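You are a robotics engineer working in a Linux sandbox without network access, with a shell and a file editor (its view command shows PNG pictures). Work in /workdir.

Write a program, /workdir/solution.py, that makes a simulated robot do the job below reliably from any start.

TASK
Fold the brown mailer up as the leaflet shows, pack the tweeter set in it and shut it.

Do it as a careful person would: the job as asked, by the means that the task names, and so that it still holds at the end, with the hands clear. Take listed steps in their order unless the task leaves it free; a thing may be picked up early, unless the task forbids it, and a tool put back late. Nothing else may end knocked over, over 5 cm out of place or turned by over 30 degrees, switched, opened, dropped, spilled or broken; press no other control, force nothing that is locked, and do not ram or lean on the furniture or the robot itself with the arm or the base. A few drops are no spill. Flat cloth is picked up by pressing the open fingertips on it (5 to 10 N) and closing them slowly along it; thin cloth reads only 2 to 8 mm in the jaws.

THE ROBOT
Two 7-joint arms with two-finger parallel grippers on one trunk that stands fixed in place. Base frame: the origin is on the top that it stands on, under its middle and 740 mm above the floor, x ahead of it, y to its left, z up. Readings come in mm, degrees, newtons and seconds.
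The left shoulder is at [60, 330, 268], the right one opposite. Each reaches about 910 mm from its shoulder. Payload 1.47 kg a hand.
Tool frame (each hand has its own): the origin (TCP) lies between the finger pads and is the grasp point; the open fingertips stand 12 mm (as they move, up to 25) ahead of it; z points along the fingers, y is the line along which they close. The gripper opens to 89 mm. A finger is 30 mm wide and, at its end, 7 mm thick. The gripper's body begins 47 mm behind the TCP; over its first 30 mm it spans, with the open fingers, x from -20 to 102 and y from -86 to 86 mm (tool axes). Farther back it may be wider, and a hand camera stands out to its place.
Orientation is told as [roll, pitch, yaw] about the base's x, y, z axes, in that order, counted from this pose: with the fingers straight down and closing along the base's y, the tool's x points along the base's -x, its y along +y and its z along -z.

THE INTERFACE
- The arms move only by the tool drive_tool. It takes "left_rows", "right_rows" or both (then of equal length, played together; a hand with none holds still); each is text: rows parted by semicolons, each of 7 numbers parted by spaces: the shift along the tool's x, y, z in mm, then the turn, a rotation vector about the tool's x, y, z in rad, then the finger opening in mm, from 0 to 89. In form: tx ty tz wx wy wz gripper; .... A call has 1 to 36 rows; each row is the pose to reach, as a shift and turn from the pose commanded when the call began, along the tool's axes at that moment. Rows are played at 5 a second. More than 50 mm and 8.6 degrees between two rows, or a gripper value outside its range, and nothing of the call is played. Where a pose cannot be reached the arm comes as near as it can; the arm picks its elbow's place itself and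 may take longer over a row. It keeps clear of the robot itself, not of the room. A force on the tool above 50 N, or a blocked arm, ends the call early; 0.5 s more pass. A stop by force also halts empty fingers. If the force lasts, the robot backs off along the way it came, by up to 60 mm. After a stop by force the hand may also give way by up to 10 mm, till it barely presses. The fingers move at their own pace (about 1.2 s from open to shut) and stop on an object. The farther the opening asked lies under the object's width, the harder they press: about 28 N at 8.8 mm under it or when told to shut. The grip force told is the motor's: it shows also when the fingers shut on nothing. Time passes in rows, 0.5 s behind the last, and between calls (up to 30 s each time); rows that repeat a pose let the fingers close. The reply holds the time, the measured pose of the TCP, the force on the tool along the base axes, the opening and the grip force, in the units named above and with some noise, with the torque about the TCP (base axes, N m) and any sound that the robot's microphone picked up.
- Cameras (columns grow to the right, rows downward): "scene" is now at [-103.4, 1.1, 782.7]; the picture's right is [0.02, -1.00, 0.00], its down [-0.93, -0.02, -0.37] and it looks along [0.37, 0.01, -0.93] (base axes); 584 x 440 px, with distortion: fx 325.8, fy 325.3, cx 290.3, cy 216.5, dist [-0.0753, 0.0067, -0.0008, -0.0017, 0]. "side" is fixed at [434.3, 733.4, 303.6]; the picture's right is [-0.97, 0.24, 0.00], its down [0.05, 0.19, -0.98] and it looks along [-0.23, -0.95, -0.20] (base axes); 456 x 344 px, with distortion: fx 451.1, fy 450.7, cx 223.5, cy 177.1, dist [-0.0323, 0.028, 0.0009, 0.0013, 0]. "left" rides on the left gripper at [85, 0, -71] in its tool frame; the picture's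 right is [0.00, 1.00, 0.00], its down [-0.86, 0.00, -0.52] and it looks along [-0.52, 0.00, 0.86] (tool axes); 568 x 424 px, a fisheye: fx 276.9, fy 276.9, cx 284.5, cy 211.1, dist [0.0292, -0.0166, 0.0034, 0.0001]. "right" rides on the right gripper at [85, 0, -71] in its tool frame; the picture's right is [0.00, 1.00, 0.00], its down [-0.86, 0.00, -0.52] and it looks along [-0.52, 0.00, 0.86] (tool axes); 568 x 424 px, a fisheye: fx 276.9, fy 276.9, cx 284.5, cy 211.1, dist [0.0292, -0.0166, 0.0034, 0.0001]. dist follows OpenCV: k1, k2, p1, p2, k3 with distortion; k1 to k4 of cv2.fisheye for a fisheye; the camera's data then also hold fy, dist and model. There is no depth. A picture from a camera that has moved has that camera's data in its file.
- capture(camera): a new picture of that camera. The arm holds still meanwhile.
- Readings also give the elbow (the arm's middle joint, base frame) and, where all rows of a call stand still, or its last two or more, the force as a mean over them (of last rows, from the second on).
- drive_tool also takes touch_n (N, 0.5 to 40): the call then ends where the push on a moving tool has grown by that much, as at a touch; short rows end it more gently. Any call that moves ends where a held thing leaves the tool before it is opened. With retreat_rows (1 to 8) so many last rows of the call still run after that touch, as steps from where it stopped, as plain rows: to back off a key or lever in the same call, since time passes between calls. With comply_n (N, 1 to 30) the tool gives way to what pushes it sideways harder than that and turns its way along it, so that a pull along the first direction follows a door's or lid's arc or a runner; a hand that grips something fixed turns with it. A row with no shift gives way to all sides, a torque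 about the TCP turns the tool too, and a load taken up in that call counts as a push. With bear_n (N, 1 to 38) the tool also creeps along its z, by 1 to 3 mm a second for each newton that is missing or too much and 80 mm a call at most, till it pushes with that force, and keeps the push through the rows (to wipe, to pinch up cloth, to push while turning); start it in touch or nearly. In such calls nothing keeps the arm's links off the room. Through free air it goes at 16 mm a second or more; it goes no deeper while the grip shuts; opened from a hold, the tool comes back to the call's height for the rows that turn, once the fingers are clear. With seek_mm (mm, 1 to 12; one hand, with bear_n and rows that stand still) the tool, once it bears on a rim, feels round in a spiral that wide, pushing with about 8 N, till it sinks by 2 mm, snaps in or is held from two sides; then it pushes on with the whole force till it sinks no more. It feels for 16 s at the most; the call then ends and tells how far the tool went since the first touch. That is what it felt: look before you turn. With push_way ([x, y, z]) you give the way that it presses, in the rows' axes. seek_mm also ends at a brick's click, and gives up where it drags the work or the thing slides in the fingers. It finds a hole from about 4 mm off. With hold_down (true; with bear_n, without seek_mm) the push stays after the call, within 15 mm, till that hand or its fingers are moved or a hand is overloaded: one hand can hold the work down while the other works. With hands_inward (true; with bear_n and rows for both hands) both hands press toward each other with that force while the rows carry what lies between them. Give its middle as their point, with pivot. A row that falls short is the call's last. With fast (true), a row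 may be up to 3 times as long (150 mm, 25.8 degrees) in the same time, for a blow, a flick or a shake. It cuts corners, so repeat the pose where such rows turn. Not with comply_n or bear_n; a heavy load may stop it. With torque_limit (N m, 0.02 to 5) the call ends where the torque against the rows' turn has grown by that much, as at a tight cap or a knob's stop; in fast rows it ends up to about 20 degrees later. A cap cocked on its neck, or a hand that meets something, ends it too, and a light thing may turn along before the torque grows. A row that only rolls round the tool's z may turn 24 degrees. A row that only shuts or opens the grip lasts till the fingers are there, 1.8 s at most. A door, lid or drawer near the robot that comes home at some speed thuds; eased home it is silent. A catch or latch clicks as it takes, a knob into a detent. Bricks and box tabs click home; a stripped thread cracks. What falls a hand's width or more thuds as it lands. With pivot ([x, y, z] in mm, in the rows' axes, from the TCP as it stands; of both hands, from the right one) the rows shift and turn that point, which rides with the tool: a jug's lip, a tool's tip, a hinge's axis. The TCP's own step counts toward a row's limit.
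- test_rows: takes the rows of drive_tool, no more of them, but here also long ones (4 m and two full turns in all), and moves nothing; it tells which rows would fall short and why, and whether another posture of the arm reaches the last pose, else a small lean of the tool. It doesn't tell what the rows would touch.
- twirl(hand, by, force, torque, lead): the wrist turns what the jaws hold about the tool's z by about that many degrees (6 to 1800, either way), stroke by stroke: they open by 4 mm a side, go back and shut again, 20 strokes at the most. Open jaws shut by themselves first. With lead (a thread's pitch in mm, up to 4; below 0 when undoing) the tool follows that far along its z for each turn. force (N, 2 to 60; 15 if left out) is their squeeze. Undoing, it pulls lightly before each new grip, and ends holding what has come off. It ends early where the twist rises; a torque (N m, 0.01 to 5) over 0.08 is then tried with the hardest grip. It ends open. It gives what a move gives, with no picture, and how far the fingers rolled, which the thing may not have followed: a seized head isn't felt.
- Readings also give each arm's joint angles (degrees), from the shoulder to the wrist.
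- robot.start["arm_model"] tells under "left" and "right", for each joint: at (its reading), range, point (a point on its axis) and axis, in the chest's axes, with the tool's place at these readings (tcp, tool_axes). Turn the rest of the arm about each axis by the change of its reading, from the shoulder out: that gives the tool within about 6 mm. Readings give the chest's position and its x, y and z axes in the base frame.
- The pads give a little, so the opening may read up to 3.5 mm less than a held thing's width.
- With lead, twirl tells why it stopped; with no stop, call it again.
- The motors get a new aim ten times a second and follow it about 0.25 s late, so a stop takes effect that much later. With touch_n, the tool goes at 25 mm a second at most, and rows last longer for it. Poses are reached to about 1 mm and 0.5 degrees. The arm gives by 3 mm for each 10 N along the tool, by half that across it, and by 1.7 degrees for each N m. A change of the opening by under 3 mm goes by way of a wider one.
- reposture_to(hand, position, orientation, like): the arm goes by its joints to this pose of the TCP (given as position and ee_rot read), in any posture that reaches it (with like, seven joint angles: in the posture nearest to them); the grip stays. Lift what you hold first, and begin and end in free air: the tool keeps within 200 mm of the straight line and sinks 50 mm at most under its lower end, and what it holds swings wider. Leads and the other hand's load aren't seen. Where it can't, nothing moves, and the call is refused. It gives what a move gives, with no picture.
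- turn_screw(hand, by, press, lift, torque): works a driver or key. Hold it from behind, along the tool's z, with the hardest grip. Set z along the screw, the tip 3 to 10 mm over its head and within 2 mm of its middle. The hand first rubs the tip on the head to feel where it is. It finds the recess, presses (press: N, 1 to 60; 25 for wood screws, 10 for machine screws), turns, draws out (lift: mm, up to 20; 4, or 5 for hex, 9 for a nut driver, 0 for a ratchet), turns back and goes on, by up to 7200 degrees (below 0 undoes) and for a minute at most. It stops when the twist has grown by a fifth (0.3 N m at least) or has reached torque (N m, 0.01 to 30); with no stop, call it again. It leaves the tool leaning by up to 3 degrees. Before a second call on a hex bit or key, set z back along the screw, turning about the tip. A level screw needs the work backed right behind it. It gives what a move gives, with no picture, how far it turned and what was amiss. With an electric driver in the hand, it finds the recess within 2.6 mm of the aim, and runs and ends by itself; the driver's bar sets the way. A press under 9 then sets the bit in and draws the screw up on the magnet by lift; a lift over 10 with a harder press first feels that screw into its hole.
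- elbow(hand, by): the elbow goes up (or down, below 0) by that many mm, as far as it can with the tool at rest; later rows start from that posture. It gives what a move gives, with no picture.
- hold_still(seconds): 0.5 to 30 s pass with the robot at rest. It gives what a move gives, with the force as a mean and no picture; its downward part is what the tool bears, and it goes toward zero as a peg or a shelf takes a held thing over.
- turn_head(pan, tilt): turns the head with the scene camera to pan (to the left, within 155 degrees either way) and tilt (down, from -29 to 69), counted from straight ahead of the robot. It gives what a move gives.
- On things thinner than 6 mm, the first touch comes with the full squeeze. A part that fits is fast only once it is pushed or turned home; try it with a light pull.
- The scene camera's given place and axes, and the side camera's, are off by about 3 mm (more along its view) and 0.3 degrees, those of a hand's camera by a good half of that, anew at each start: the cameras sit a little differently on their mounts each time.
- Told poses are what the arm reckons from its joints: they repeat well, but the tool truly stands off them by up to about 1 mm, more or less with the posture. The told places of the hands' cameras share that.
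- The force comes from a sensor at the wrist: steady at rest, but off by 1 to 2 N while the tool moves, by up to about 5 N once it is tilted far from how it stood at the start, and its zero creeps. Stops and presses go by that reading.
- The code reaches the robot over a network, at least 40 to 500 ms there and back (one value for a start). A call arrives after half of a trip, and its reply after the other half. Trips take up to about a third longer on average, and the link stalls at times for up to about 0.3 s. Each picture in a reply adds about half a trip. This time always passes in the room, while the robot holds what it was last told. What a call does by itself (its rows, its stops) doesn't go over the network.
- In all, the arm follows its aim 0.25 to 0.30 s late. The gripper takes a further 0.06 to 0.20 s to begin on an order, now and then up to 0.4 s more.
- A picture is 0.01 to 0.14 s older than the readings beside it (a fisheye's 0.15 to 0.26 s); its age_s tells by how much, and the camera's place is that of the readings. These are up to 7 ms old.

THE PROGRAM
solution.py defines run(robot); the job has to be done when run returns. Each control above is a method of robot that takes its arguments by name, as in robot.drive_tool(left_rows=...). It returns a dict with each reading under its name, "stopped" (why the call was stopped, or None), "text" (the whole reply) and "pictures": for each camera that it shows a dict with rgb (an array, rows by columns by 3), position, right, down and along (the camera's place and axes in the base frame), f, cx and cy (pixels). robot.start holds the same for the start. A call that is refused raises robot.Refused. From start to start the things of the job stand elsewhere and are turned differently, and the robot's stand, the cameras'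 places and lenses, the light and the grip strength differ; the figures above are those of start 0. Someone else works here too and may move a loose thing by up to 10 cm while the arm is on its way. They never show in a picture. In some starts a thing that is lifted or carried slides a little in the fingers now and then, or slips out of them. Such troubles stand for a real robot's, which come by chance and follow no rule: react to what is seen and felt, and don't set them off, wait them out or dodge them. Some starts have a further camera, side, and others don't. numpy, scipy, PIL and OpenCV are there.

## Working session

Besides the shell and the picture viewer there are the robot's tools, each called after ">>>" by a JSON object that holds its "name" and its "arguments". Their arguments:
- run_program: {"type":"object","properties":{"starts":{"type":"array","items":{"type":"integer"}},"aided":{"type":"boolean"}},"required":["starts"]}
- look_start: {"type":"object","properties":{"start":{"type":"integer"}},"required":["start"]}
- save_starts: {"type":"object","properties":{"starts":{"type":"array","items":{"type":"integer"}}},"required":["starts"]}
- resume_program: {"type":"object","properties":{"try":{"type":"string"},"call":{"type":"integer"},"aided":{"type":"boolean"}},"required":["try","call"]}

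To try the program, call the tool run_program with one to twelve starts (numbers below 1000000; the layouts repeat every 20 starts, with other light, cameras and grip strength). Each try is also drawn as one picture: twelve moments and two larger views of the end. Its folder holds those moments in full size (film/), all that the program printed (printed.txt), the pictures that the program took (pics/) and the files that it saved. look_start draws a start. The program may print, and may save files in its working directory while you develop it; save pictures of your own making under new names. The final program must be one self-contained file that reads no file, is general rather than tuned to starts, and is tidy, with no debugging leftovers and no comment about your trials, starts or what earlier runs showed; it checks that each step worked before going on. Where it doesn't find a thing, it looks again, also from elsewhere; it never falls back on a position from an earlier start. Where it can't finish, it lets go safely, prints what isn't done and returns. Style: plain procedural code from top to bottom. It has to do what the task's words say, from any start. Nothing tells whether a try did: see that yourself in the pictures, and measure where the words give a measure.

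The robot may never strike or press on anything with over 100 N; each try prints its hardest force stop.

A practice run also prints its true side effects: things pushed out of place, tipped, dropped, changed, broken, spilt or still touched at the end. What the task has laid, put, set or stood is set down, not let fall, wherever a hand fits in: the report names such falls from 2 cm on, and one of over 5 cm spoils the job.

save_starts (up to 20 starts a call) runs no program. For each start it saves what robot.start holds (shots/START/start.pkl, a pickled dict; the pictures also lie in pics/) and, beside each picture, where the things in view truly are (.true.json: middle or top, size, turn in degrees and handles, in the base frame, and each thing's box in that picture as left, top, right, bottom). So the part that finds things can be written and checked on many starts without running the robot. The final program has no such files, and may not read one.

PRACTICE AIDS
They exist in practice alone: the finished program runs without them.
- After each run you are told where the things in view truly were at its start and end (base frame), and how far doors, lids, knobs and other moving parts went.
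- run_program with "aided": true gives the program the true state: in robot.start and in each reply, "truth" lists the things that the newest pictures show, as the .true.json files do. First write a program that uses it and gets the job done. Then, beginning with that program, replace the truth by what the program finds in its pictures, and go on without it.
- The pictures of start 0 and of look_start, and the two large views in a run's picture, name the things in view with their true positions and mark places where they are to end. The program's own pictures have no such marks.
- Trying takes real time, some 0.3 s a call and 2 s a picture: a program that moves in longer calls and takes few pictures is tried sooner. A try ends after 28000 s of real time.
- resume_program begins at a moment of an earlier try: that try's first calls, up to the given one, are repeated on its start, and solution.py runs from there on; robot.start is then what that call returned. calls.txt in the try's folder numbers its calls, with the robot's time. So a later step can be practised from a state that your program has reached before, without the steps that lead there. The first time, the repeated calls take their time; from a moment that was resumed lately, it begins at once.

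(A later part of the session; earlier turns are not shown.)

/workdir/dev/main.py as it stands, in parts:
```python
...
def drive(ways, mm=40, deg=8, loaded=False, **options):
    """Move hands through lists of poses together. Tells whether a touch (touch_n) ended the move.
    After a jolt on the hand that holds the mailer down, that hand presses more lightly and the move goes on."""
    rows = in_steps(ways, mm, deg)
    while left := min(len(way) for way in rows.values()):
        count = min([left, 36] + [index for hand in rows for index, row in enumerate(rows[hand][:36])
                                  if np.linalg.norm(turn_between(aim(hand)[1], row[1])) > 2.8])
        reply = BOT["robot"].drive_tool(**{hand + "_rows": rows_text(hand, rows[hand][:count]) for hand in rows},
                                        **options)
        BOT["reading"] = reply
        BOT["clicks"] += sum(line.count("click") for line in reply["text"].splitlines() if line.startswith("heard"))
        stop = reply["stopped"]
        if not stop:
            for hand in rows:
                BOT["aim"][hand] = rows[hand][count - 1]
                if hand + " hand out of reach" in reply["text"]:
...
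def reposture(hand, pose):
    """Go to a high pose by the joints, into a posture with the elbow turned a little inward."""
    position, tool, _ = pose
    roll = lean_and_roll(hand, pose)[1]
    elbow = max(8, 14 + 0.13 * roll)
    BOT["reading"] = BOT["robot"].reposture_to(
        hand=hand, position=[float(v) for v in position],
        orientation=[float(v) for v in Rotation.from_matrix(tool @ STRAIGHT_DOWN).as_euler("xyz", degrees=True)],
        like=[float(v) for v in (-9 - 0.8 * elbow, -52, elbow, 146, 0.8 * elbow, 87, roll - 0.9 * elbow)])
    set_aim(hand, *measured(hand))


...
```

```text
truly, parts that move: brown mailer right front ear turns from 90 (shut) to 0 (open) degrees: -0 at the start, -50.5 to 151.3 on the way, 89.5 at the end; brown mailer left front ear turns from 90 (shut) to 0 (open) degrees: -0 at the start, -50.5 to 150.6 on the way, 89.5 at the end; brown mailer front wall turns from 90 (shut) to 0 (open) degrees: 0 at the start, 0 to 152.3 on the way, 90.3 at the end; brown mailer left inner wall turns from 90 (shut) to 0 (open) degrees: 0 at the start, -0.4 to 109 on the way, 99.3 at the end; brown mailer left wall top turns from 90 (shut) to 0 (open) degrees: 0 at the start, -0.6 to 98.2 on the way, 79.8 at the end; brown mailer right outer wall turns from 90 (shut) to 0 (open) degrees: -0 at the start, -0.2 to 90.5 on the way, 89.5 at the end; brown mailer right wall top turns from 90 (shut) to 0 (open) degrees: 0 at the start, 0 to 98 on the way, 80.9 at the end; brown mailer right inner wall turns from 90 (shut) to 0 (open) degrees: 0 at the start, -0.6 to 109.5 on the way, 98.3 at the end
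The tweeter set is packed and the mailer is shut.

start 402: the program ran to its end; ended at 1568 s after 704 calls; force stops 1, the hardest at 50 N; side effects: none; picture: runs/075_start402/film.png
truly, at the start (base frame, mm): brown mailer middle [188.0, -150.0, 2.0], turned 104.0 degrees; tweeter set middle [218.0, 144.0, 19.0], turned 36.0 degrees; brown mailer inside top [184.0, -151.0, 3.0], turned 104.0 degrees; brown mailer right front ear middle [238.0, -14.0, 2.0], turned to -0.0 degrees (shut 90.0, open 0.0); brown mailer front wall middle [268.0, -130.0, 2.0], turned to 0.0 degrees (shut 90.0, open 0.0); brown mailer left front ear middle [297.0, -246.0, 2.0], turned to -0.0 degrees (shut 90.0, open 0.0); brown mailer right outer wall middle [157.0, -29.0, 2.0], turned to -0.0 degrees (shut 90.0, open 0.0); brown mailer right wall top middle [150.0, 0.0, 2.0], turned to 0.0 degrees (shut 90.0, open 0.0); brown mailer right inner wall middle [143.0, 28.0, 2.0], turned to 0.0 degrees (shut 90.0, open 0.0); brown mailer left inner wall middle [233.0, -329.0, 2.0], turned to 0.0 degrees (shut 90.0, open 0.0); brown mailer left outer wall middle [219.0, -272.0, 2.0], turned to -0.0 degrees (shut 90.0, open 0.0); brown mailer left wall top middle [226.0, -301.0, 2.0], turned to 0.0 degrees (shut 90.0, open 0.0)
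truly, at the end (base frame, mm): brown mailer middle [275.0, -47.0, 2.0], turned -91.0 degrees; tweeter set middle [273.0, -49.0, 22.0], turned 89.0 degrees; brown mailer inside top [279.0, -47.0, 3.0], turned -91.0 degrees; brown mailer right wall top middle [274.0, -142.0, 55.0], turned to 80.7 degrees (shut 90.0, open 0.0); brown mailer right outer wall middle [274.0, -145.0, 28.0], turned to 89.5 degrees (shut 90.0, open 0.0); brown mailer right back ear middle [307.0, -142.0, 28.0], turned to 89.5 degrees (shut 90.0, open 0.0); brown mailer right lid wing middle [277.0, -133.0, 33.0], turned to 92.6 degrees (shut 90.0, open 0.0); brown mailer right inner wall middle [274.0, -138.0, 30.0], turned to 98.4 degrees (shut 90.0, open 0.0); brown mailer right front ear middle [242.0, -141.0, 27.0], turned to 89.5 degrees (shut 90.0, open 0.0); brown mailer left wall top middle [276.0, 49.0, 55.0], turned to 80.1 degrees (shut 90.0, open 0.0); brown mailer lid middle [279.0, -47.0, 52.0], turned to 94.6 degrees (shut 90.0, open 0.0); brown mailer left outer wall middle [277.0, 52.0, 28.0], turned to 89.5 degrees (shut 90.0, open 0.0); brown mailer left back ear middle [309.0, 48.0, 28.0], turned to 89.5 degrees (shut 90.0, open 0.0); brown mailer left inner wall middle [276.0, 45.0, 30.0], turned to 99.0 degrees (shut 90.0, open 0.0); brown mailer back wall middle [333.0, -47.0, 28.0], turned to 87.8 degrees (shut 90.0, open 0.0); brown mailer left front ear middle [245.0, 49.0, 27.0], turned to 89.5 degrees (shut 90.0, open 0.0)
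truly, parts that move: brown mailer right front ear turns from 90 (shut) to 0 (open) degrees: -0 at the start, -53.2 to 154.1 on the way, 89.5 at the end; brown mailer front wall turns from 90 (shut) to 0 (open) degrees: 0 at the start, 0 to 153.1 on the way, 90.1 at the end; brown mailer left front ear turns from 90 (shut) to 0 (open) degrees: -0 at the start, -53.2 to 148.8 on the way, 89.5 at the end; brown mailer right outer wall turns from 90 (shut) to 0 (open) degrees: -0 at the start, -0 to 90.5 on the way, 89.5 at the end; brown mailer right wall top turns from 90 (shut) to 0 (open) degrees: 0 at the start, 0 to 98.2 on the way, 80.7 at the end; brown mailer right inner wall turns from 90 (shut) to 0 (open) degrees: 0 at the start, -0.3 to 109.5 on the way, 98.4 at the end; brown mailer left inner wall turns from 90 (shut) to 0 (open) degrees: 0 at the start, -0.4 to 110.1 on the way, 99 at the end; brown mailer left outer wall turns from 90 (shut) to 0 (open) degrees: -0 at the start, -0 to 90.5 on the way, 89.5 at the end
moving the tweeter set aside: the fingers came down on the tweeter set; trying again
The tweeter set is packed and the mailer is shut.

start 403: the program ran to its end; ended at 1616 s after 694 calls; force stops 0; side effects: none; picture: runs/075_start403/film.png
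truly, at the start (base frame, mm): brown mailer middle [140.0, -47.0, 2.0], turned 106.0 degrees; tweeter set middle [186.0, 316.0, 19.0], turned -46.0 degrees; brown mailer inside top [136.0, -48.0, 3.0], turned 106.0 degrees; brown mailer right front ear middle [185.0, 91.0, 2.0], turned to -0.0 degrees (shut 90.0, open 0.0)
truly, at the end (base frame, mm): brown mailer middle [278.0, -49.0, 2.0], turned -91.0 degrees; tweeter set middle [276.0, -50.0, 22.0], turned -91.0 degrees; brown mailer inside top [282.0, -49.0, 3.0], turned -91.0 degrees; brown mailer right wall top middle [276.0, -144.0, 55.0], turned to 80.9 degrees (shut 90.0, open 0.0); brown mailer right outer wall middle [276.0, -148.0, 28.0], turned to 89.5 degrees (shut 90.0, open 0.0); brown mailer right back ear middle [309.0, -145.0, 28.0], turned to 89.5 degrees (shut 90.0, open 0.0); brown mailer right lid wing middle [280.0, -135.0, 33.0], turned to 93.0 degrees (shut 90.0, open 0.0); brown mailer right inner wall middle [276.0, -140.0, 30.0], turned to 98.2 degrees (shut 90.0, open 0.0); brown mailer right front ear middle [244.0, -143.0, 27.0], turned to 89.5 degrees (shut 90.0, open 0.0); brown mailer lid middle [282.0, -49.0, 52.0], turned to 95.5 degrees (shut 90.0, open 0.0); brown mailer left wall top middle [280.0, 46.0, 55.0], turned to 80.3 degrees (shut 90.0, open 0.0); brown mailer left outer wall middle [280.0, 49.0, 28.0], turned to 89.5 degrees (shut 90.0, open 0.0); brown mailer back wall middle [336.0, -50.0, 28.0], turned to 86.9 degrees (shut 90.0, open 0.0); brown mailer left back ear middle [313.0, 45.0, 28.0], turned to 89.5 degrees (shut 90.0, open 0.0); brown mailer left inner wall middle [280.0, 42.0, 30.0], turned to 98.8 degrees (shut 90.0, open 0.0); brown mailer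 left lid wing middle [284.0, 36.0, 33.0], turned to 94.6 degrees (shut 90.0, open 0.0)
truly, parts that move: brown mailer right front ear turns from 90 (shut) to 0 (open) degrees: -0 at the start, -54.7 to 149.8 on the way, 89.5 at the end; brown mailer right inner wall turns from 90 (shut) to 0 (open) degrees: 0 at the start, -0.3 to 110.1 on the way, 98.2 at the end; brown mailer right wall top turns from 90 (shut) to 0 (open) degrees: 0 at the start, 0 to 98.1 on the way, 80.9 at the end; brown mailer right outer wall turns from 90 (shut) to 0 (open) degrees: -0 at the start, -0.1 to 90.5 on the way, 89.5 at the end; brown mailer front wall turns from 90 (shut) to 0 (open) degrees: 0 at the start, 0 to 153.5 on the way, 90 at the end; brown mailer right back ear turns from 90 (shut) to 0 (open) degrees: 0 at the start, -27.9 to 150.7 on the way, 89.5 at the end; brown mailer left inner wall turns from 90 (shut) to 0 (open) degrees: 0 at the start, -0.2 to 110 on the way, 98.8 at the end; brown mailer left front ear turns from 90 (shut) to 0 (open) degrees: -0 at the start, -54.7 to 149.6 on the way, 89.5 at the end
The tweeter set is packed and the mailer is shut.

start 404: the program ran to its end; ended at 1726 s after 788 calls; force stops 0; side effects: none; picture: runs/075_start404/film.png
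truly, at the start (base frame, mm): brown mailer middle [279.0, -168.0, 2.0], turned 80.0 degrees; tweeter set middle [155.0, 154.0, 19.0], turned 138.0 degrees; brown mailer inside top [275.0, -168.0, 3.0], turned 80.0 degrees; brown mailer left front ear middle [338.0, -301.0, 2.0], turned to -0.0 degrees (shut 90.0, open 0.0); brown mailer left inner wall middle [246.0, -349.0, 2.0], turned to 0.0 degrees (shut 90.0, open 0.0); brown mailer left wall top middle [251.0, -321.0, 2.0], turned to 0.0 degrees (shut 90.0, open 0.0); brown mailer right inner wall middle [312.0, 13.0, 2.0], turned to 0.0 degrees (shut 90.0, open 0.0); brown mailer right wall top middle [307.0, -16.0, 2.0], turned to 0.0 degrees (shut 90.0, open 0.0); brown mailer left outer wall middle [257.0, -291.0, 2.0], turned to -0.0 degrees (shut 90.0, open 0.0); brown mailer right front ear middle [381.0, -65.0, 2.0], turned to -0.0 degrees (shut 90.0, open 0.0); brown mailer right outer wall middle [302.0, -45.0, 2.0], turned to -0.0 degrees (shut 90.0, open 0.0); brown mailer front wall middle [361.0, -183.0, 2.0], turned to 0.0 degrees (shut 90.0, open 0.0); brown mailer right back ear middle [220.0, -36.0, 2.0], turned to 0.0 degrees (shut 90.0, open 0.0); brown mailer left back ear middle [177.0, -271.0, 2.0], turned to 0.0 degrees (shut 90.0, open 0.0); brown mailer right lid wing middle [135.0, -34.0, 2.0], turned to 0.0 degrees (shut 90.0, open 0.0); brown mailer back wall middle [197.0, -153.0, 2.0], turned to -0.0 degrees (shut 90.0, open 0.0)
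truly, at the end (base frame, mm): brown mailer middle [275.0, -42.0, 2.0], turned -92.0 degrees; tweeter set middle [273.0, -41.0, 22.0], turned -92.0 degrees; brown mailer inside top [279.0, -42.0, 3.0], turned -92.0 degrees; brown mailer right wall top middle [272.0, -137.0, 55.0], turned to 80.6 degrees (shut 90.0, open 0.0); brown mailer right back ear middle [305.0, -138.0, 28.0], turned to 89.5 degrees (shut 90.0, open 0.0); brown mailer right outer wall middle [272.0, -141.0, 28.0], turned to 89.5 degrees (shut 90.0, open 0.0); brown mailer right lid wing middle [276.0, -128.0, 33.0], turned to 92.7 degrees (shut 90.0, open 0.0); brown mailer right inner wall middle [272.0, -133.0, 30.0], turned to 98.5 degrees (shut 90.0, open 0.0); brown mailer right front ear middle [240.0, -136.0, 27.0], turned to 89.5 degrees (shut 90.0, open 0.0); brown mailer left wall top middle [279.0, 53.0, 55.0], turned to 80.5 degrees (shut 90.0, open 0.0); brown mailer lid middle [280.0, -42.0, 52.0], turned to 95.7 degrees (shut 90.0, open 0.0); brown mailer left outer wall middle [279.0, 56.0, 28.0], turned to 89.5 degrees (shut 90.0, open 0.0); brown mailer left back ear middle [312.0, 52.0, 28.0], turned to 89.5 degrees (shut 90.0, open 0.0); brown mailer left inner wall middle [278.0, 49.0, 30.0], turned to 98.6 degrees (shut 90.0, open 0.0); brown mailer left lid wing middle [282.0, 43.0, 33.0], turned to 94.3 degrees (shut 90.0, open 0.0); brown mailer left front ear middle [247.0, 54.0, 27.0], turned to 89.5 degrees (shut 90.0, open 0.0)
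truly, parts that move: brown mailer left front ear turns from 90 (shut) to 0 (open) degrees: -0 at the start, -49.1 to 145.1 on the way, 89.5 at the end; brown mailer left inner wall turns from 90 (shut) to 0 (open) degrees: 0 at the start, -0.2 to 109.4 on the way, 98.6 at the end; brown mailer left wall top turns from 90 (shut) to 0 (open) degrees: 0 at the start, -0.6 to 98.2 on the way, 80.5 at the end; brown mailer right inner wall turns from 90 (shut) to 0 (open) degrees: 0 at the start, -0.4 to 109.4 on the way, 98.5 at the end; brown mailer right wall top turns from 90 (shut) to 0 (open) degrees: 0 at the start, 0 to 98.1 on the way, 80.6 at the end; brown mailer left outer wall turns from 90 (shut) to 0 (open) degrees: -0 at the start, -0 to 90.5 on the way, 89.5 at the end; brown mailer right front ear turns from 90 (shut) to 0 (open) degrees: -0 at the start, -49.1 to 146.6 on the way, 89.5 at the end; brown mailer right outer wall turns from 90 (shut) to 0 (open) degrees: -0 at the start, -0 to 90.5 on the way, 89.5 at the end
The tweeter set is packed and the mailer is shut.

start 406: the program ran to its end; ended at 1597 s after 697 calls; force stops 0; side effects: none; picture: runs/075_start406/film.png
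truly, at the start (base frame, mm): brown mailer middle [216.0, -187.0, 2.0], turned 79.0 degrees; tweeter set middle [219.0, 189.0, 19.0], turned -170.0 degrees; brown mailer inside top [212.0, -187.0, 3.0], turned 79.0 degrees; brown mailer right front ear middle [320.0, -86.0, 2.0], turned to -0.0 degrees (shut 90.0, open 0.0); brown mailer left front ear middle [273.0, -321.0, 2.0], turned to -0.0 degrees (shut 90.0, open 0.0); brown mailer right inner wall middle [253.0, -7.0, 2.0], turned to 0.0 degrees (shut 90.0, open 0.0); brown mailer right wall top middle [247.0, -35.0, 2.0], turned to 0.0 degrees (shut 90.0, open 0.0); brown mailer right outer wall middle [241.0, -65.0, 2.0], turned to -0.0 degrees (shut 90.0, open 0.0); brown mailer left inner wall middle [180.0, -368.0, 2.0], turned to 0.0 degrees (shut 90.0, open 0.0); brown mailer left wall top middle [186.0, -339.0, 2.0], turned to 0.0 degrees (shut 90.0, open 0.0); brown mailer front wall middle [298.0, -204.0, 2.0], turned to 0.0 degrees (shut 90.0, open 0.0); brown mailer left outer wall middle [192.0, -310.0, 2.0], turned to -0.0 degrees (shut 90.0, open 0.0); brown mailer right back ear middle [160.0, -54.0, 2.0], turned to 0.0 degrees (shut 90.0, open 0.0); brown mailer left back ear middle [113.0, -289.0, 2.0], turned to 0.0 degrees (shut 90.0, open 0.0)
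truly, at the end (base frame, mm): brown mailer middle [261.0, 47.0, 2.0], turned -89.0 degrees; tweeter set middle [237.0, 344.0, 19.0], turned 180.0 degrees; brown mailer inside top [265.0, 47.0, 3.0], turned -89.0 degrees; brown mailer left lid wing middle [326.0, 154.0, 110.0], turned to 0.4 degrees (shut 90.0, open 0.0); brown mailer tuck flap middle [334.0, 48.0, 186.0], turned to 1.2 degrees (shut 90.0, open 0.0); brown mailer left inner wall middle [258.0, 231.0, 3.0], turned to 0.1 degrees (shut 90.0, open 0.0); brown mailer right lid wing middle [330.0, -59.0, 110.0], turned to -0.4 degrees (shut 90.0, open 0.0); brown mailer left back ear middle [294.0, 142.0, 29.0], turned to 89.8 degrees (shut 90.0, open 0.0); brown mailer left wall top middle [259.0, 201.0, 2.0], turned to -0.2 degrees (shut 90.0, open 0.0); brown mailer lid middle [328.0, 48.0, 109.0], turned to 0.6 degrees (shut 90.0, open 0.0); brown mailer left front ear middle [225.0, 142.0, 29.0], turned to 86.9 degrees (shut 90.0, open 0.0); brown mailer left outer wall middle [259.0, 172.0, 2.0], turned to 0.8 degrees (shut 90.0, open 0.0); brown mailer right wall top middle [263.0, -85.0, 47.0], turned to 40.2 degrees (shut 90.0, open 0.0); brown mailer right inner wall middle [263.0, -59.0, 57.0], turned to 71.6 degrees (shut 90.0, open 0.0); brown mailer right outer wall middle [263.0, -68.0, 22.0], turned to 51.5 degrees (shut 90.0, open 0.0); brown mailer right back ear middle [297.0, -49.0, 29.0], turned to 87.5 degrees (shut 90.0, open 0.0)
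truly, parts that move: brown mailer right front ear turns from 90 (shut) to 0 (open) degrees: -0 at the start, -51 to 148 on the way, 87.5 at the end; brown mailer left front ear turns from 90 (shut) to 0 (open) degrees: -0 at the start, -51 to 148 on the way, 86.9 at the end; brown mailer right inner wall turns from 90 (shut) to 0 (open) degrees: 0 at the start, -0.7 to 120.1 on the way, 71.6 at the end; brown mailer right wall top turns from 90 (shut) to 0 (open) degrees: 0 at the start, 0 to 75.3 on the way, 40.2 at the end; brown mailer right outer wall turns from 90 (shut) to 0 (open) degrees: -0 at the start, -0.1 to 91.8 on the way, 51.5 at the end; brown mailer left inner wall turns from 90 (shut) to 0 (open) degrees: 0 at the start, 0 to 0.6 on the way, 0.1 at the end; brown mailer left wall top turns from 90 (shut) to 0 (open) degrees: 0 at the start, -0.6 to 0 on the way, -0.2 at the end; brown mailer front wall turns from 90 (shut) to 0 (open) degrees: 0 at the start, 0 to 152.4 on the way, 84.4 at the end
Not done: rolling a side wall, and what follows it.

start 408: the program ran to its end; ended at 1587 s after 659 calls; force stops 0; side effects: none; picture: runs/075_start408/film.png
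truly, at the start (base frame, mm): brown mailer middle [182.0, -96.0, 2.0], turned 61.0 degrees; tweeter set middle [261.0, 292.0, 19.0], turned -55.0 degrees; brown mailer inside top [179.0, -94.0, 3.0], turned 61.0 degrees; brown mailer right front ear middle [311.0, -30.0, 2.0], turned to -0.0 degrees (shut 90.0, open 0.0); brown mailer front wall middle [255.0, -135.0, 2.0], turned to 0.0 degrees (shut 90.0, open 0.0); brown mailer right inner wall middle [271.0, 66.0, 2.0], turned to 0.0 degrees (shut 90.0, open 0.0); brown mailer right wall top middle [257.0, 40.0, 2.0], turned to 0.0 degrees (shut 90.0, open 0.0); brown mailer right outer wall middle [242.0, 14.0, 2.0], turned to -0.0 degrees (shut 90.0, open 0.0); brown mailer left front ear middle [197.0, -240.0, 2.0], turned to -0.0 degrees (shut 90.0, open 0.0); brown mailer right back ear middle [168.0, 48.0, 2.0], turned to 0.0 degrees (shut 90.0, open 0.0); brown mailer left outer wall middle [122.0, -205.0, 2.0], turned to -0.0 degrees (shut 90.0, open 0.0); brown mailer right lid wing middle [88.0, 77.0, 2.0], turned to 0.0 degrees (shut 90.0, open 0.0); brown mailer left wall top middle [108.0, -232.0, 2.0], turned to 0.0 degrees (shut 90.0, open 0.0); brown mailer back wall middle [109.0, -56.0, 2.0], turned to -0.0 degrees (shut 90.0, open 0.0); brown mailer left inner wall middle [94.0, -257.0, 2.0], turned to 0.0 degrees (shut 90.0, open 0.0)
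truly, at the end (base frame, mm): brown mailer middle [275.0, -47.0, 2.0], turned -91.0 degrees; tweeter set middle [273.0, -44.0, 22.0], turned 89.0 degrees; brown mailer inside top [279.0, -47.0, 3.0], turned -91.0 degrees; brown mailer right wall top middle [273.0, -142.0, 55.0], turned to 81.0 degrees (shut 90.0, open 0.0); brown mailer right outer wall middle [273.0, -146.0, 28.0], turned to 89.5 degrees (shut 90.0, open 0.0); brown mailer right back ear middle [305.0, -143.0, 27.0], turned to 89.5 degrees (shut 90.0, open 0.0); brown mailer right lid wing middle [275.0, -132.0, 34.0], turned to 96.6 degrees (shut 90.0, open 0.0); brown mailer right inner wall middle [273.0, -139.0, 30.0], turned to 98.2 degrees (shut 90.0, open 0.0); brown mailer right front ear middle [241.0, -142.0, 27.0], turned to 89.5 degrees (shut 90.0, open 0.0); brown mailer left wall top middle [277.0, 48.0, 55.0], turned to 80.3 degrees (shut 90.0, open 0.0); brown mailer lid middle [278.0, -47.0, 53.0], turned to 93.5 degrees (shut 90.0, open 0.0); brown mailer left outer wall middle [277.0, 51.0, 28.0], turned to 89.5 degrees (shut 90.0, open 0.0); brown mailer left back ear middle [309.0, 47.0, 27.0], turned to 89.5 degrees (shut 90.0, open 0.0); brown mailer back wall middle [332.0, -49.0, 28.0], turned to 88.4 degrees (shut 90.0, open 0.0); brown mailer left inner wall middle [277.0, 44.0, 30.0], turned to 98.8 degrees (shut 90.0, open 0.0); brown mailer left lid wing middle [279.0, 38.0, 34.0], turned to 94.5 degrees (shut 90.0, open 0.0)
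truly, parts that move: brown mailer right front ear turns from 90 (shut) to 0 (open) degrees: -0 at the start, -58.1 to 153.6 on the way, 89.5 at the end; brown mailer front wall turns from 90 (shut) to 0 (open) degrees: 0 at the start, 0 to 154.5 on the way, 90.3 at the end; brown mailer right inner wall turns from 90 (shut) to 0 (open) degrees: 0 at the start, -0.6 to 110.1 on the way, 98.2 at the end; brown mailer right wall top turns from 90 (shut) to 0 (open) degrees: 0 at the start, 0 to 98.1 on the way, 81 at the end; brown mailer right outer wall turns from 90 (shut) to 0 (open) degrees: -0 at the start, -0.1 to 90.5 on the way, 89.5 at the end; brown mailer left front ear turns from 90 (shut) to 0 (open) degrees: -0 at the start, -58.1 to 148.7 on the way, 89.5 at the end; brown mailer right back ear turns from 90 (shut) to 0 (open) degrees: 0 at the start, -27.8 to 153.1 on the way, 89.5 at the end; brown mailer left outer wall turns from 90 (shut) to 0 (open) degrees: -0 at the start, -0 to 90.5 on the way, 89.5 at the end
The tweeter set is packed and the mailer is shut.

start 410: the program ran to its end; ended at 1536 s after 681 calls; force stops 0; side effects: none; picture: runs/075_start410/film.png
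truly, at the start (base frame, mm): brown mailer middle [244.0, -150.0, 2.0], turned 95.0 degrees; tweeter set middle [102.0, 132.0, 19.0], turned 167.0 degrees; brown mailer inside top [240.0, -151.0, 3.0], turned 95.0 degrees; brown mailer right front ear middle [315.0, -24.0, 2.0], turned to -0.0 degrees (shut 90.0, open 0.0); brown mailer left front ear middle [337.0, -262.0, 2.0], turned to -0.0 degrees (shut 90.0, open 0.0); brown mailer left inner wall middle [261.0, -334.0, 2.0], turned to 0.0 degrees (shut 90.0, open 0.0); brown mailer right inner wall middle [227.0, 33.0, 2.0], turned to 0.0 degrees (shut 90.0, open 0.0); brown mailer right wall top middle [230.0, 4.0, 2.0], turned to 0.0 degrees (shut 90.0, open 0.0); brown mailer left wall top middle [258.0, -305.0, 2.0], turned to 0.0 degrees (shut 90.0, open 0.0); brown mailer right outer wall middle [233.0, -26.0, 2.0], turned to -0.0 degrees (shut 90.0, open 0.0); brown mailer left outer wall middle [256.0, -275.0, 2.0], turned to -0.0 degrees (shut 90.0, open 0.0); brown mailer front wall middle [327.0, -143.0, 2.0], turned to -0.0 degrees (shut 90.0, open 0.0); brown mailer right back ear middle [152.0, -39.0, 2.0], turned to 0.0 degrees (shut 90.0, open 0.0); brown mailer left back ear middle [174.0, -277.0, 2.0], turned to 0.0 degrees (shut 90.0, open 0.0); brown mailer back wall middle [161.0, -158.0, 2.0], turned to -0.0 degrees (shut 90.0, open 0.0)
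truly, at the end (base frame, mm): brown mailer middle [274.0, -47.0, 2.0], turned -91.0 degrees; tweeter set middle [272.0, -50.0, 22.0], turned 89.0 degrees; brown mailer inside top [278.0, -47.0, 3.0], turned -91.0 degrees; brown mailer right wall top middle [272.0, -142.0, 55.0], turned to 80.8 degrees (shut 90.0, open 0.0); brown mailer right outer wall middle [272.0, -146.0, 28.0], turned to 89.5 degrees (shut 90.0, open 0.0); brown mailer right back ear middle [305.0, -143.0, 28.0], turned to 89.5 degrees (shut 90.0, open 0.0); brown mailer right inner wall middle [272.0, -139.0, 30.0], turned to 98.3 degrees (shut 90.0, open 0.0); brown mailer right lid wing middle [276.0, -132.0, 33.0], turned to 95.2 degrees (shut 90.0, open 0.0); brown mailer right front ear middle [240.0, -142.0, 27.0], turned to 89.5 degrees (shut 90.0, open 0.0); brown mailer left wall top middle [275.0, 48.0, 55.0], turned to 80.3 degrees (shut 90.0, open 0.0); brown mailer lid middle [278.0, -47.0, 52.0], turned to 95.2 degrees (shut 90.0, open 0.0); brown mailer left outer wall middle [276.0, 51.0, 28.0], turned to 89.5 degrees (shut 90.0, open 0.0); brown mailer left back ear middle [308.0, 47.0, 28.0], turned to 89.5 degrees (shut 90.0, open 0.0); brown mailer back wall middle [331.0, -48.0, 28.0], turned to 87.2 degrees (shut 90.0, open 0.0); brown mailer left inner wall middle [275.0, 44.0, 30.0], turned to 98.8 degrees (shut 90.0, open 0.0); brown mailer left lid wing middle [279.0, 39.0, 33.0], turned to 93.6 degrees (shut 90.0, open 0.0)
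truly, parts that move: brown mailer right front ear turns from 90 (shut) to 0 (open) degrees: -0 at the start, -52.3 to 147.1 on the way, 89.5 at the end; brown mailer left front ear turns from 90 (shut) to 0 (open) degrees: -0 at the start, -52.3 to 150.7 on the way, 89.5 at the end; brown mailer left inner wall turns from 90 (shut) to 0 (open) degrees: 0 at the start, -0.4 to 109.7 on the way, 98.8 at the end; brown mailer right inner wall turns from 90 (shut) to 0 (open) degrees: 0 at the start, -0.8 to 109.3 on the way, 98.3 at the end; brown mailer right wall top turns from 90 (shut) to 0 (open) degrees: 0 at the start, 0 to 98.2 on the way, 80.8 at the end; brown mailer left wall top turns from 90 (shut) to 0 (open) degrees: 0 at the start, -0.6 to 98.2 on the way, 80.3 at the end; brown mailer right outer wall turns from 90 (shut) to 0 (open) degrees: -0 at the start, -0.1 to 90.5 on the way, 89.5 at the end; brown mailer left outer wall turns from 90 (shut) to 0 (open) degrees: -0 at the start, -0 to 90.5 on the way, 89.5 at the end
The tweeter set is packed and the mailer is shut.

start 413: the program ran to its end; ended at 1473 s after 669 calls; force stops 0; side effects: none; picture: runs/075_start413/film.png
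truly, at the start (base frame, mm): brown mailer middle [176.0, -135.0, 2.0], turned 76.0 degrees; tweeter set middle [132.0, 129.0, 19.0], turned 95.0 degrees; brown mailer inside top [172.0, -134.0, 3.0], turned 76.0 degrees; brown mailer right front ear middle [284.0, -39.0, 2.0], turned to -0.0 degrees (shut 90.0, open 0.0); brown mailer left front ear middle [227.0, -271.0, 2.0], turned to -0.0 degrees (shut 90.0, open 0.0); brown mailer front wall middle [257.0, -155.0, 2.0], turned to 0.0 degrees (shut 90.0, open 0.0); brown mailer right inner wall middle [221.0, 44.0, 2.0], turned to 0.0 degrees (shut 90.0, open 0.0); brown mailer right wall top middle [213.0, 15.0, 2.0], turned to 0.0 degrees (shut 90.0, open 0.0); brown mailer right outer wall middle [206.0, -14.0, 2.0], turned to -0.0 degrees (shut 90.0, open 0.0); brown mailer left inner wall middle [132.0, -314.0, 2.0], turned to 0.0 degrees (shut 90.0, open 0.0); brown mailer left wall top middle [139.0, -286.0, 2.0], turned to 0.0 degrees (shut 90.0, open 0.0); brown mailer left outer wall middle [146.0, -257.0, 2.0], turned to -0.0 degrees (shut 90.0, open 0.0)
truly, at the end (base frame, mm): brown mailer middle [274.0, -45.0, 2.0], turned -91.0 degrees; tweeter set middle [273.0, -44.0, 22.0], turned 89.0 degrees; brown mailer inside top [278.0, -45.0, 3.0], turned -91.0 degrees; brown mailer right wall top middle [272.0, -140.0, 55.0], turned to 81.3 degrees (shut 90.0, open 0.0); brown mailer right outer wall middle [272.0, -143.0, 28.0], turned to 89.5 degrees (shut 90.0, open 0.0); brown mailer right back ear middle [305.0, -141.0, 28.0], turned to 89.5 degrees (shut 90.0, open 0.0); brown mailer right inner wall middle [272.0, -136.0, 30.0], turned to 97.8 degrees (shut 90.0, open 0.0); brown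 mailer right lid wing middle [275.0, -129.0, 33.0], turned to 99.5 degrees (shut 90.0, open 0.0); brown mailer right front ear middle [240.0, -139.0, 27.0], turned to 89.5 degrees (shut 90.0, open 0.0); brown mailer left wall top middle [276.0, 50.0, 55.0], turned to 80.1 degrees (shut 90.0, open 0.0); brown mailer lid middle [278.0, -45.0, 52.0], turned to 94.7 degrees (shut 90.0, open 0.0); brown mailer left outer wall middle [276.0, 54.0, 28.0], turned to 89.5 degrees (shut 90.0, open 0.0); brown mailer left back ear middle [309.0, 50.0, 28.0], turned to 89.5 degrees (shut 90.0, open 0.0); brown mailer left inner wall middle [276.0, 47.0, 30.0], turned to 99.0 degrees (shut 90.0, open 0.0); brown mailer left lid wing middle [279.0, 39.0, 33.0], turned to 98.8 degrees (shut 90.0, open 0.0); brown mailer left front ear middle [244.0, 51.0, 27.0], turned to 89.5 degrees (shut 90.0, open 0.0)
truly, parts that move: brown mailer right front ear turns from 90 (shut) to 0 (open) degrees: -0 at the start, -54.7 to 151.9 on the way, 89.5 at the end; brown mailer left front ear turns from 90 (shut) to 0 (open) degrees: -0 at the start, -54.7 to 147.9 on the way, 89.5 at the end; brown mailer front wall turns from 90 (shut) to 0 (open) degrees: 0 at the start, 0 to 153.5 on the way, 90.3 at the end; brown mailer right inner wall turns from 90 (shut) to 0 (open) degrees: 0 at the start, -0.3 to 99.6 on the way, 97.8 at the end; brown mailer right wall top turns from 90 (shut) to 0 (open) degrees: 0 at the start, 0 to 98.2 on the way, 81.3 at the end; brown mailer right outer wall turns from 90 (shut) to 0 (open) degrees: -0 at the start, -0.1 to 90.5 on the way, 89.5 at the end; brown mailer left inner wall turns from 90 (shut) to 0 (open) degrees: 0 at the start, -0.5 to 104.9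 on the way, 99 at the end; brown mailer left wall top turns from 90 (shut) to 0 (open) degrees: 0 at the start, -0.5 to 98.2 on the way, 80.1 at the end
The tweeter set is packed and the mailer is shut.

start 419: the program ran to its end; ended at 1779 s after 720 calls; force stops 1, the hardest at 50 N; side effects: none; picture: runs/075_start419/film.png
truly, at the start (base frame, mm): brown mailer middle [147.0, -83.0, 2.0], turned 100.0 degrees; tweeter set middle [0.0, 153.0, 19.0], turned 118.0 degrees; brown mailer inside top [143.0, -84.0, 3.0], turned 100.0 degrees; brown mailer left front ear middle [249.0, -187.0, 2.0], turned to -0.0 degrees (shut 90.0, open 0.0); brown mailer left inner wall middle [179.0, -265.0, 2.0], turned to 0.0 degrees (shut 90.0, open 0.0); brown mailer left wall top middle [174.0, -236.0, 2.0], turned to 0.0 degrees (shut 90.0, open 0.0); brown mailer left outer wall middle [169.0, -207.0, 2.0], turned to -0.0 degrees (shut 90.0, open 0.0); brown mailer front wall middle [229.0, -69.0, 2.0], turned to 0.0 degrees (shut 90.0, open 0.0); brown mailer left back ear middle [88.0, -215.0, 2.0], turned to 0.0 degrees (shut 90.0, open 0.0); brown mailer right front ear middle [207.0, 49.0, 2.0], turned to -0.0 degrees (shut 90.0, open 0.0)
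truly, at the end (base frame, mm): brown mailer middle [234.0, -71.0, 2.0], turned -115.0 degrees; tweeter set middle [231.0, -73.0, 22.0], turned 65.0 degrees; brown mailer inside top [237.0, -73.0, 3.0], turned -115.0 degrees; brown mailer right wall top middle [193.0, -157.0, 55.0], turned to 80.3 degrees (shut 90.0, open 0.0); brown mailer right back ear middle [223.0, -171.0, 28.0], turned to 89.5 degrees (shut 90.0, open 0.0); brown mailer right lid wing middle [201.0, -149.0, 33.0], turned to 98.4 degrees (shut 90.0, open 0.0); brown mailer right outer wall middle [192.0, -160.0, 28.0], turned to 89.5 degrees (shut 90.0, open 0.0); brown mailer right inner wall middle [195.0, -154.0, 30.0], turned to 98.8 degrees (shut 90.0, open 0.0); brown mailer back wall middle [286.0, -96.0, 28.0], turned to 87.2 degrees (shut 90.0, open 0.0); brown mailer lid middle [237.0, -73.0, 52.0], turned to 95.1 degrees (shut 90.0, open 0.0); brown mailer right front ear middle [164.0, -144.0, 27.0], turned to 89.5 degrees (shut 90.0, open 0.0); brown mailer left wall top middle [274.0, 15.0, 55.0], turned to 80.3 degrees (shut 90.0, open 0.0); brown mailer tuck flap middle [186.0, -49.0, 27.0], turned to 83.9 degrees (shut 90.0, open 0.0); brown mailer left front ear middle [245.0, 28.0, 27.0], turned to 89.5 degrees (shut 90.0, open 0.0); brown mailer front wall middle [182.0, -47.0, 28.0], turned to 90.3 degrees (shut 90.0, open 0.0); brown mailer left outer wall middle [275.0, 18.0, 28.0], turned to 89.5 degrees (shut 90.0, open 0.0)
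truly, parts that move: brown mailer left front ear turns from 90 (shut) to 0 (open) degrees: -0 at the start, -47 to 150.6 on the way, 89.5 at the end; brown mailer left inner wall turns from 90 (shut) to 0 (open) degrees: 0 at the start, -0.7 to 110.2 on the way, 98.8 at the end; brown mailer left wall top turns from 90 (shut) to 0 (open) degrees: 0 at the start, -0.6 to 98.2 on the way, 80.3 at the end; brown mailer left outer wall turns from 90 (shut) to 0 (open) degrees: -0 at the start, -0.1 to 90.5 on the way, 89.5 at the end; brown mailer front wall turns from 90 (shut) to 0 (open) degrees: 0 at the start, -0.1 to 151.3 on the way, 90.3 at the end; brown mailer left back ear turns from 90 (shut) to 0 (open) degrees: 0 at the start, -27.8 to 150.1 on the way, 89.5 at the end; brown mailer right front ear turns from 90 (shut) to 0 (open) degrees: -0 at the start, -47 to 148.9 on the way, 89.5 at the end; brown mailer right inner wall turns from 90 (shut) to 0 (open) degrees: 0 at the start, -0.7 to 110.4 on the way, 98.8 at the end
The tweeter set is packed and the mailer is shut.

start 435: the program ran to its end; ended at 1654 s after 748 calls; force stops 1, the hardest at 50 N; side effects: none; picture: runs/075_start435/film.png
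truly, at the start (base frame, mm): brown mailer middle [35.0, 170.0, 2.0], turned -91.0 degrees; tweeter set middle [220.0, -44.0, 19.0], turned -104.0 degrees; brown mailer inside top [39.0, 170.0, 3.0], turned -91.0 degrees; leaflet middle [458.0, 246.0, 133.0], turned -80.0 degrees; brown mailer tuck flap middle [277.0, 166.0, 2.0], turned to -0.0 degrees (shut 90.0, open 0.0); brown mailer right lid wing middle [199.0, 61.0, 2.0], turned to 0.0 degrees (shut 90.0, open 0.0); tape dispenser middle [440.0, 680.0, 36.0], turned -75.0 degrees; duct tape middle [440.0, -270.0, 24.0], turned -90.0 degrees; brown mailer lid middle [199.0, 167.0, 2.0], turned to -0.0 degrees (shut 90.0, open 0.0); detail spray middle [750.0, -230.0, 172.0], turned 180.0 degrees; detail spray trigger middle [781.0, -230.0, 240.0], turned to -0.0 degrees (shut 0.0, open 20.0); brown mailer left lid wing middle [202.0, 274.0, 2.0], turned to 0.0 degrees (shut 90.0, open 0.0); brown mailer right back ear middle [114.0, 49.0, 2.0], turned to 0.0 degrees (shut 90.0, open 0.0)
truly, at the end (base frame, mm): brown mailer middle [226.0, -67.0, 2.0], turned -115.0 degrees; tweeter set middle [227.0, -68.0, 22.0], turned -115.0 degrees; brown mailer inside top [229.0, -69.0, 3.0], turned -115.0 degrees; leaflet middle [458.0, 246.0, 133.0], turned -80.0 degrees; brown mailer right wall top middle [185.0, -153.0, 55.0], turned to 79.9 degrees (shut 90.0, open 0.0); brown mailer right back ear middle [215.0, -168.0, 28.0], turned to 89.5 degrees (shut 90.0, open 0.0); duct tape middle [444.0, -280.0, 24.0], turned -85.0 degrees; brown mailer right lid wing middle [193.0, -147.0, 34.0], turned to 93.5 degrees (shut 90.0, open 0.0); brown mailer right outer wall middle [183.0, -156.0, 28.0], turned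 to 89.5 degrees (shut 90.0, open 0.0); brown mailer right inner wall middle [186.0, -150.0, 30.0], turned to 99.2 degrees (shut 90.0, open 0.0); brown mailer back wall middle [278.0, -93.0, 28.0], turned to 86.0 degrees (shut 90.0, open 0.0); brown mailer lid middle [230.0, -70.0, 53.0], turned to 95.0 degrees (shut 90.0, open 0.0); brown mailer right front ear middle [156.0, -140.0, 27.0], turned to 89.5 degrees (shut 90.0, open 0.0); brown mailer left wall top middle [267.0, 18.0, 55.0], turned to 80.3 degrees (shut 90.0, open 0.0); brown mailer left front ear middle [238.0, 32.0, 27.0], turned to 89.5 degrees (shut 90.0, open 0.0); brown mailer left outer wall middle [268.0, 21.0, 28.0], turned to 89.5 degrees (shut 90.0, open 0.0)
truly, parts that move: brown mailer tuck flap turns from 90 (shut) to 0 (open) degrees: -0 at the start, -26.1 to 118.4 on the way, 83.9 at the end; brown mailer right lid wing turns from 90 (shut) to 0 (open) degrees: 0 at the start, -9.8 to 162.6 on the way, 93.5 at the end; brown mailer lid turns from 90 (shut) to 0 (open) degrees: -0 at the start, -51.3 to 95 on the way, 95 at the end; detail spray trigger turns from 0 (shut) to 20 (open) degrees: -0 at the start, -0 to -0 on the way, -0 at the end; brown mailer left lid wing turns from 90 (shut) to 0 (open) degrees: 0 at the start, 0 to 166.5 on the way, 97.4 at the end; brown mailer right back ear turns from 90 (shut) to 0 (open) degrees: 0 at the start, -45.2 to 155.6 on the way, 89.5 at the end; brown mailer left back ear turns from 90 (shut) to 0 (open) degrees: 0 at the start, -45.2 to 154.6 on the way, 89.5 at the end; brown mailer back wall turns from 90 (shut) to 0 (open) degrees: -0 at the start, -0 to 152.4 on the way, 86 at the end
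The tweeter set is packed and the mailer is shut.
```

```bash
cd /workdir; for r in 075_start406 075_start416; do echo == $r; grep capture runs/$r/calls.txt | awk '{printf "%s@%.0f ", $1,$2}'; echo; ls runs/$r/pics/*.png | xargs -n1 basename | sed 's/.png//' | sort -n | tr '\n' ' '; echo; done;  awk '$1>=395 && $1<=500' runs/075_start406/calls.txt | awk '{printf "%s %.1f %s; ", $1,$2-p,$4; p=$2}' | sed 's/drive_tool/d/g; s/reposture_to/R/g'; sed -n '/^def straddle/,/^$/p' dev/main.py; sed -n '/^def raise_back/,/^def press_back/p' dev/main.py
```

```text
== 075_start406
4@9 5@9 10@20 11@20 13@26 21@41 27@51 28@52 44@89 45@89 61@127 62@127 78@164 79@165 80@165 81@166 84@171 90@185 96@200 100@211 113@243 142@308 143@308 153@327 180@376 181@377 189@393 206@438 207@439 229@492 233@501 252@560 256@570 259@578 263@588 276@618 280@628 293@663 298@673 308@704 312@714 346@788 350@798 363@833 368@844 378@875 382@885 391@910 395@920 434@997 438@1006 454@1042 458@1051 476@1092 480@1102 496@1138 500@1147 518@1190 522@1199 537@1233 541@1243 559@1285 563@1294 580@1332 584@1342 602@1383 606@1392 623@1430 627@1440 645@1481 649@1490 665@1526 669@1535 687@1576 691@1585 
000_left 000_right 000_scene 000_side 005_left 006_right 013_left 014_right 017_left 027_left 035_left 036_right 057_left 058_right 080_left 081_right 100_left 101_right 102_left 103_right 107_left 114_left 122_right 127_right 142_right 175_left 176_right 187_left 217_left 218_right 227_left 246_left 247_right 271_right 275_right 296_left 300_left 304_right 308_right 322_left 326_left 340_left 345_left 356_left 360_left 396_right 401_right 414_right 420_right 430_right 434_right 444_right 448_right 489_right 493_right 510_right 514_right 532_right 537_right 553_right 557_right 576_right 580_right 596_right 600_right 618_right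 623_right 640_right 644_right 663_right 667_right 685_right 689_right 707_right 711_right 728_right 732_right 750_right 754_right 
== 075_start416
4@9 5@9 10@20 11@20 13@26 18@38 19@38 21@43 29@58 35@68 36@69 53@108 54@108 71@146 72@147 89@183 90@183 106@220 107@220 123@257 124@258 140@295 141@296 142@296 143@296 146@302 152@315 158@330 162@341 176@375 203@437 204@438 224@480 254@532 255@533 263@548 281@595 282@595 302@639 319@697 320@697 329@717 346@774 347@774 372@836 376@846 384@864 388@874 391@882 395@892 419@948 423@958 426@966 430@975 454@1032 458@1041 461@1049 465@1059 
000_left 000_right 000_scene 000_side 005_left 006_right 013_left 014_right 017_right 024_left 025_right 028_right 038_right 046_left 047_right 069_left 070_right 092_left 093_right 113_left 114_right 133_left 134_right 153_left 154_right 172_left 173_right 174_left 175_right 179_left 185_left 192_right 197_right 213_right 242_left 243_right 265_left 297_left 298_right 307_left 326_left 327_right 349_left 367_left 368_right 378_left 396_left 397_right 424_right 428_right 436_left 441_left 444_right 448_right 473_left 477_left 480_right 485_right 510_left 514_left 517_right 521_right 
395 919.5 capture; 396 4.1 R; 397 3.5 d; 398 1.6 d; 399 2.5 d; 400 1.0 d; 401 1.5 d; 402 1.2 d; 403 1.5 d; 404 1.2 d; 405 1.2 d; 406 1.2 d; 407 1.5 d; 408 1.4 d; 409 1.3 d; 410 1.7 d; 411 1.1 d; 412 3.2 d; 413 1.2 d; 414 1.9 d; 415 1.6 d; 416 2.0 d; 417 2.4 d; 418 2.6 d; 419 4.6 d; 420 3.6 d; 421 5.2 d; 422 2.4 d; 423 3.1 d; 424 1.3 d; 425 2.0 d; 426 1.2 d; 427 1.2 d; 428 1.2 d; 429 1.2 d; 430 1.2 d; 431 2.3 d; 432 1.4 d; 433 2.6 d; 434 0.3 capture; 435 2.7 d; 436 5.1 R; 437 1.6 d; 438 0.3 capture; 439 2.4 d; 440 1.4 d; 441 1.4 d; 442 2.2 d; 443 2.6 d; 444 3.5 d; 445 2.6 d; 446 1.9 d; 447 1.8 d; 448 1.8 d; 449 1.8 d;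 450 1.9 d; 451 1.7 d; 452 5.3 R; 453 2.6 d; 454 0.2 capture; 455 2.8 d; 456 5.2 R; 457 1.7 d; 458 0.2 capture; 459 5.7 R; 460 3.7 d; 461 2.1 d; 462 3.4 d; 463 5.8 d; 464 1.8 d; 465 3.1 d; 466 1.4 d; 467 1.4 d; 468 1.2 d; 469 1.7 d; 470 1.2 d; 471 1.2 d; 472 1.3 d; 473 1.8 d; 474 1.4 d; 475 2.6 d; 476 0.3 capture; 477 2.8 d; 478 4.5 R; 479 1.7 d; 480 0.2 capture; 481 2.9 d; 482 1.4 d; 483 1.4 d; 484 2.2 d; 485 2.6 d; 486 3.4 d; 487 2.6 d; 488 2.1 d; 489 1.8 d; 490 1.8 d; 491 1.8 d; 492 1.9 d; 493 1.8 d; 494 5.3 R; 495 2.6 d; 496 0.2 capture; 497 2.8 d; 498 5.3 R; 499 1.6 d; 500 0.2 capture; def straddle(s, inner, outer, height, lean=0):
    """The fingers astride a side wall, with their pads at two distances from the mailer's middle."""
    opening = (outer - inner) / cos(lean)
    middle = [s * (inner + outer) / 2, -12, height - opening / 2 * sin(lean)]
    return at(middle, upright((0, -1), (lean * s, 0)), opening)

def raise_back():
    """Swing the lid over by the tuck flap, so that the back wall stays about two thirds up."""
    def pose(angle, slope, opening=0, depth=20):
        radius = np.interp(angle, [90, 114], [162.7, 161])
        along = np.array([0, cos(slope), sin(slope)])
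        point = np.array([-35, 56.5 + radius * cos(angle), 1.5 + radius * sin(angle)]) + depth * along
        return pinch_at(point, axes(-along - [0.25, 0, 0], [1, 0, 0]), opening)

    def swing(angles):
        go("left", *[pose(a, np.interp(a, [100, 150], [85, 105])) for a in angles if a > start])

    bring_to(FLAT_STATION)
    x = np.clip(ROOM["far edge"] - 18 - MODEL["x"], 45, 78)
    hold_down("right", (x, -15), upright((0, -1), (58 - 0.3 * x, -5)), 25)
    start = MODEL["back"] + 0.67 * MODEL["lid"]
    come_in("left", pose(start, 85, 72), (10, 5, 45))
    pinch("left")
    try:
        swing(range(5, 106, 5))
        BOT["holder"] = None
        shift("right", 25 * UP, mm=10)
        go("right", *[moved(aim("right"), way) for way in ((110, -90, 110), (170, -260, 150))])
        swing((110, 115, 120, 120))
        wait(8)
    finally:
        _, y, z = fingertips("left")
        top = np.degrees(np.arctan2(z - 21, y - 56.5))
        if top > 82:
            go("left", *[pose(a, np.interp(a, [100, 150], [85, 105])) for a in (*np.arange(top, 82, -6), 82)])
    grip("left", 40)
    go("left", pose(82, 85, 40, 90))
    withdraw()


def press_back(s):
```

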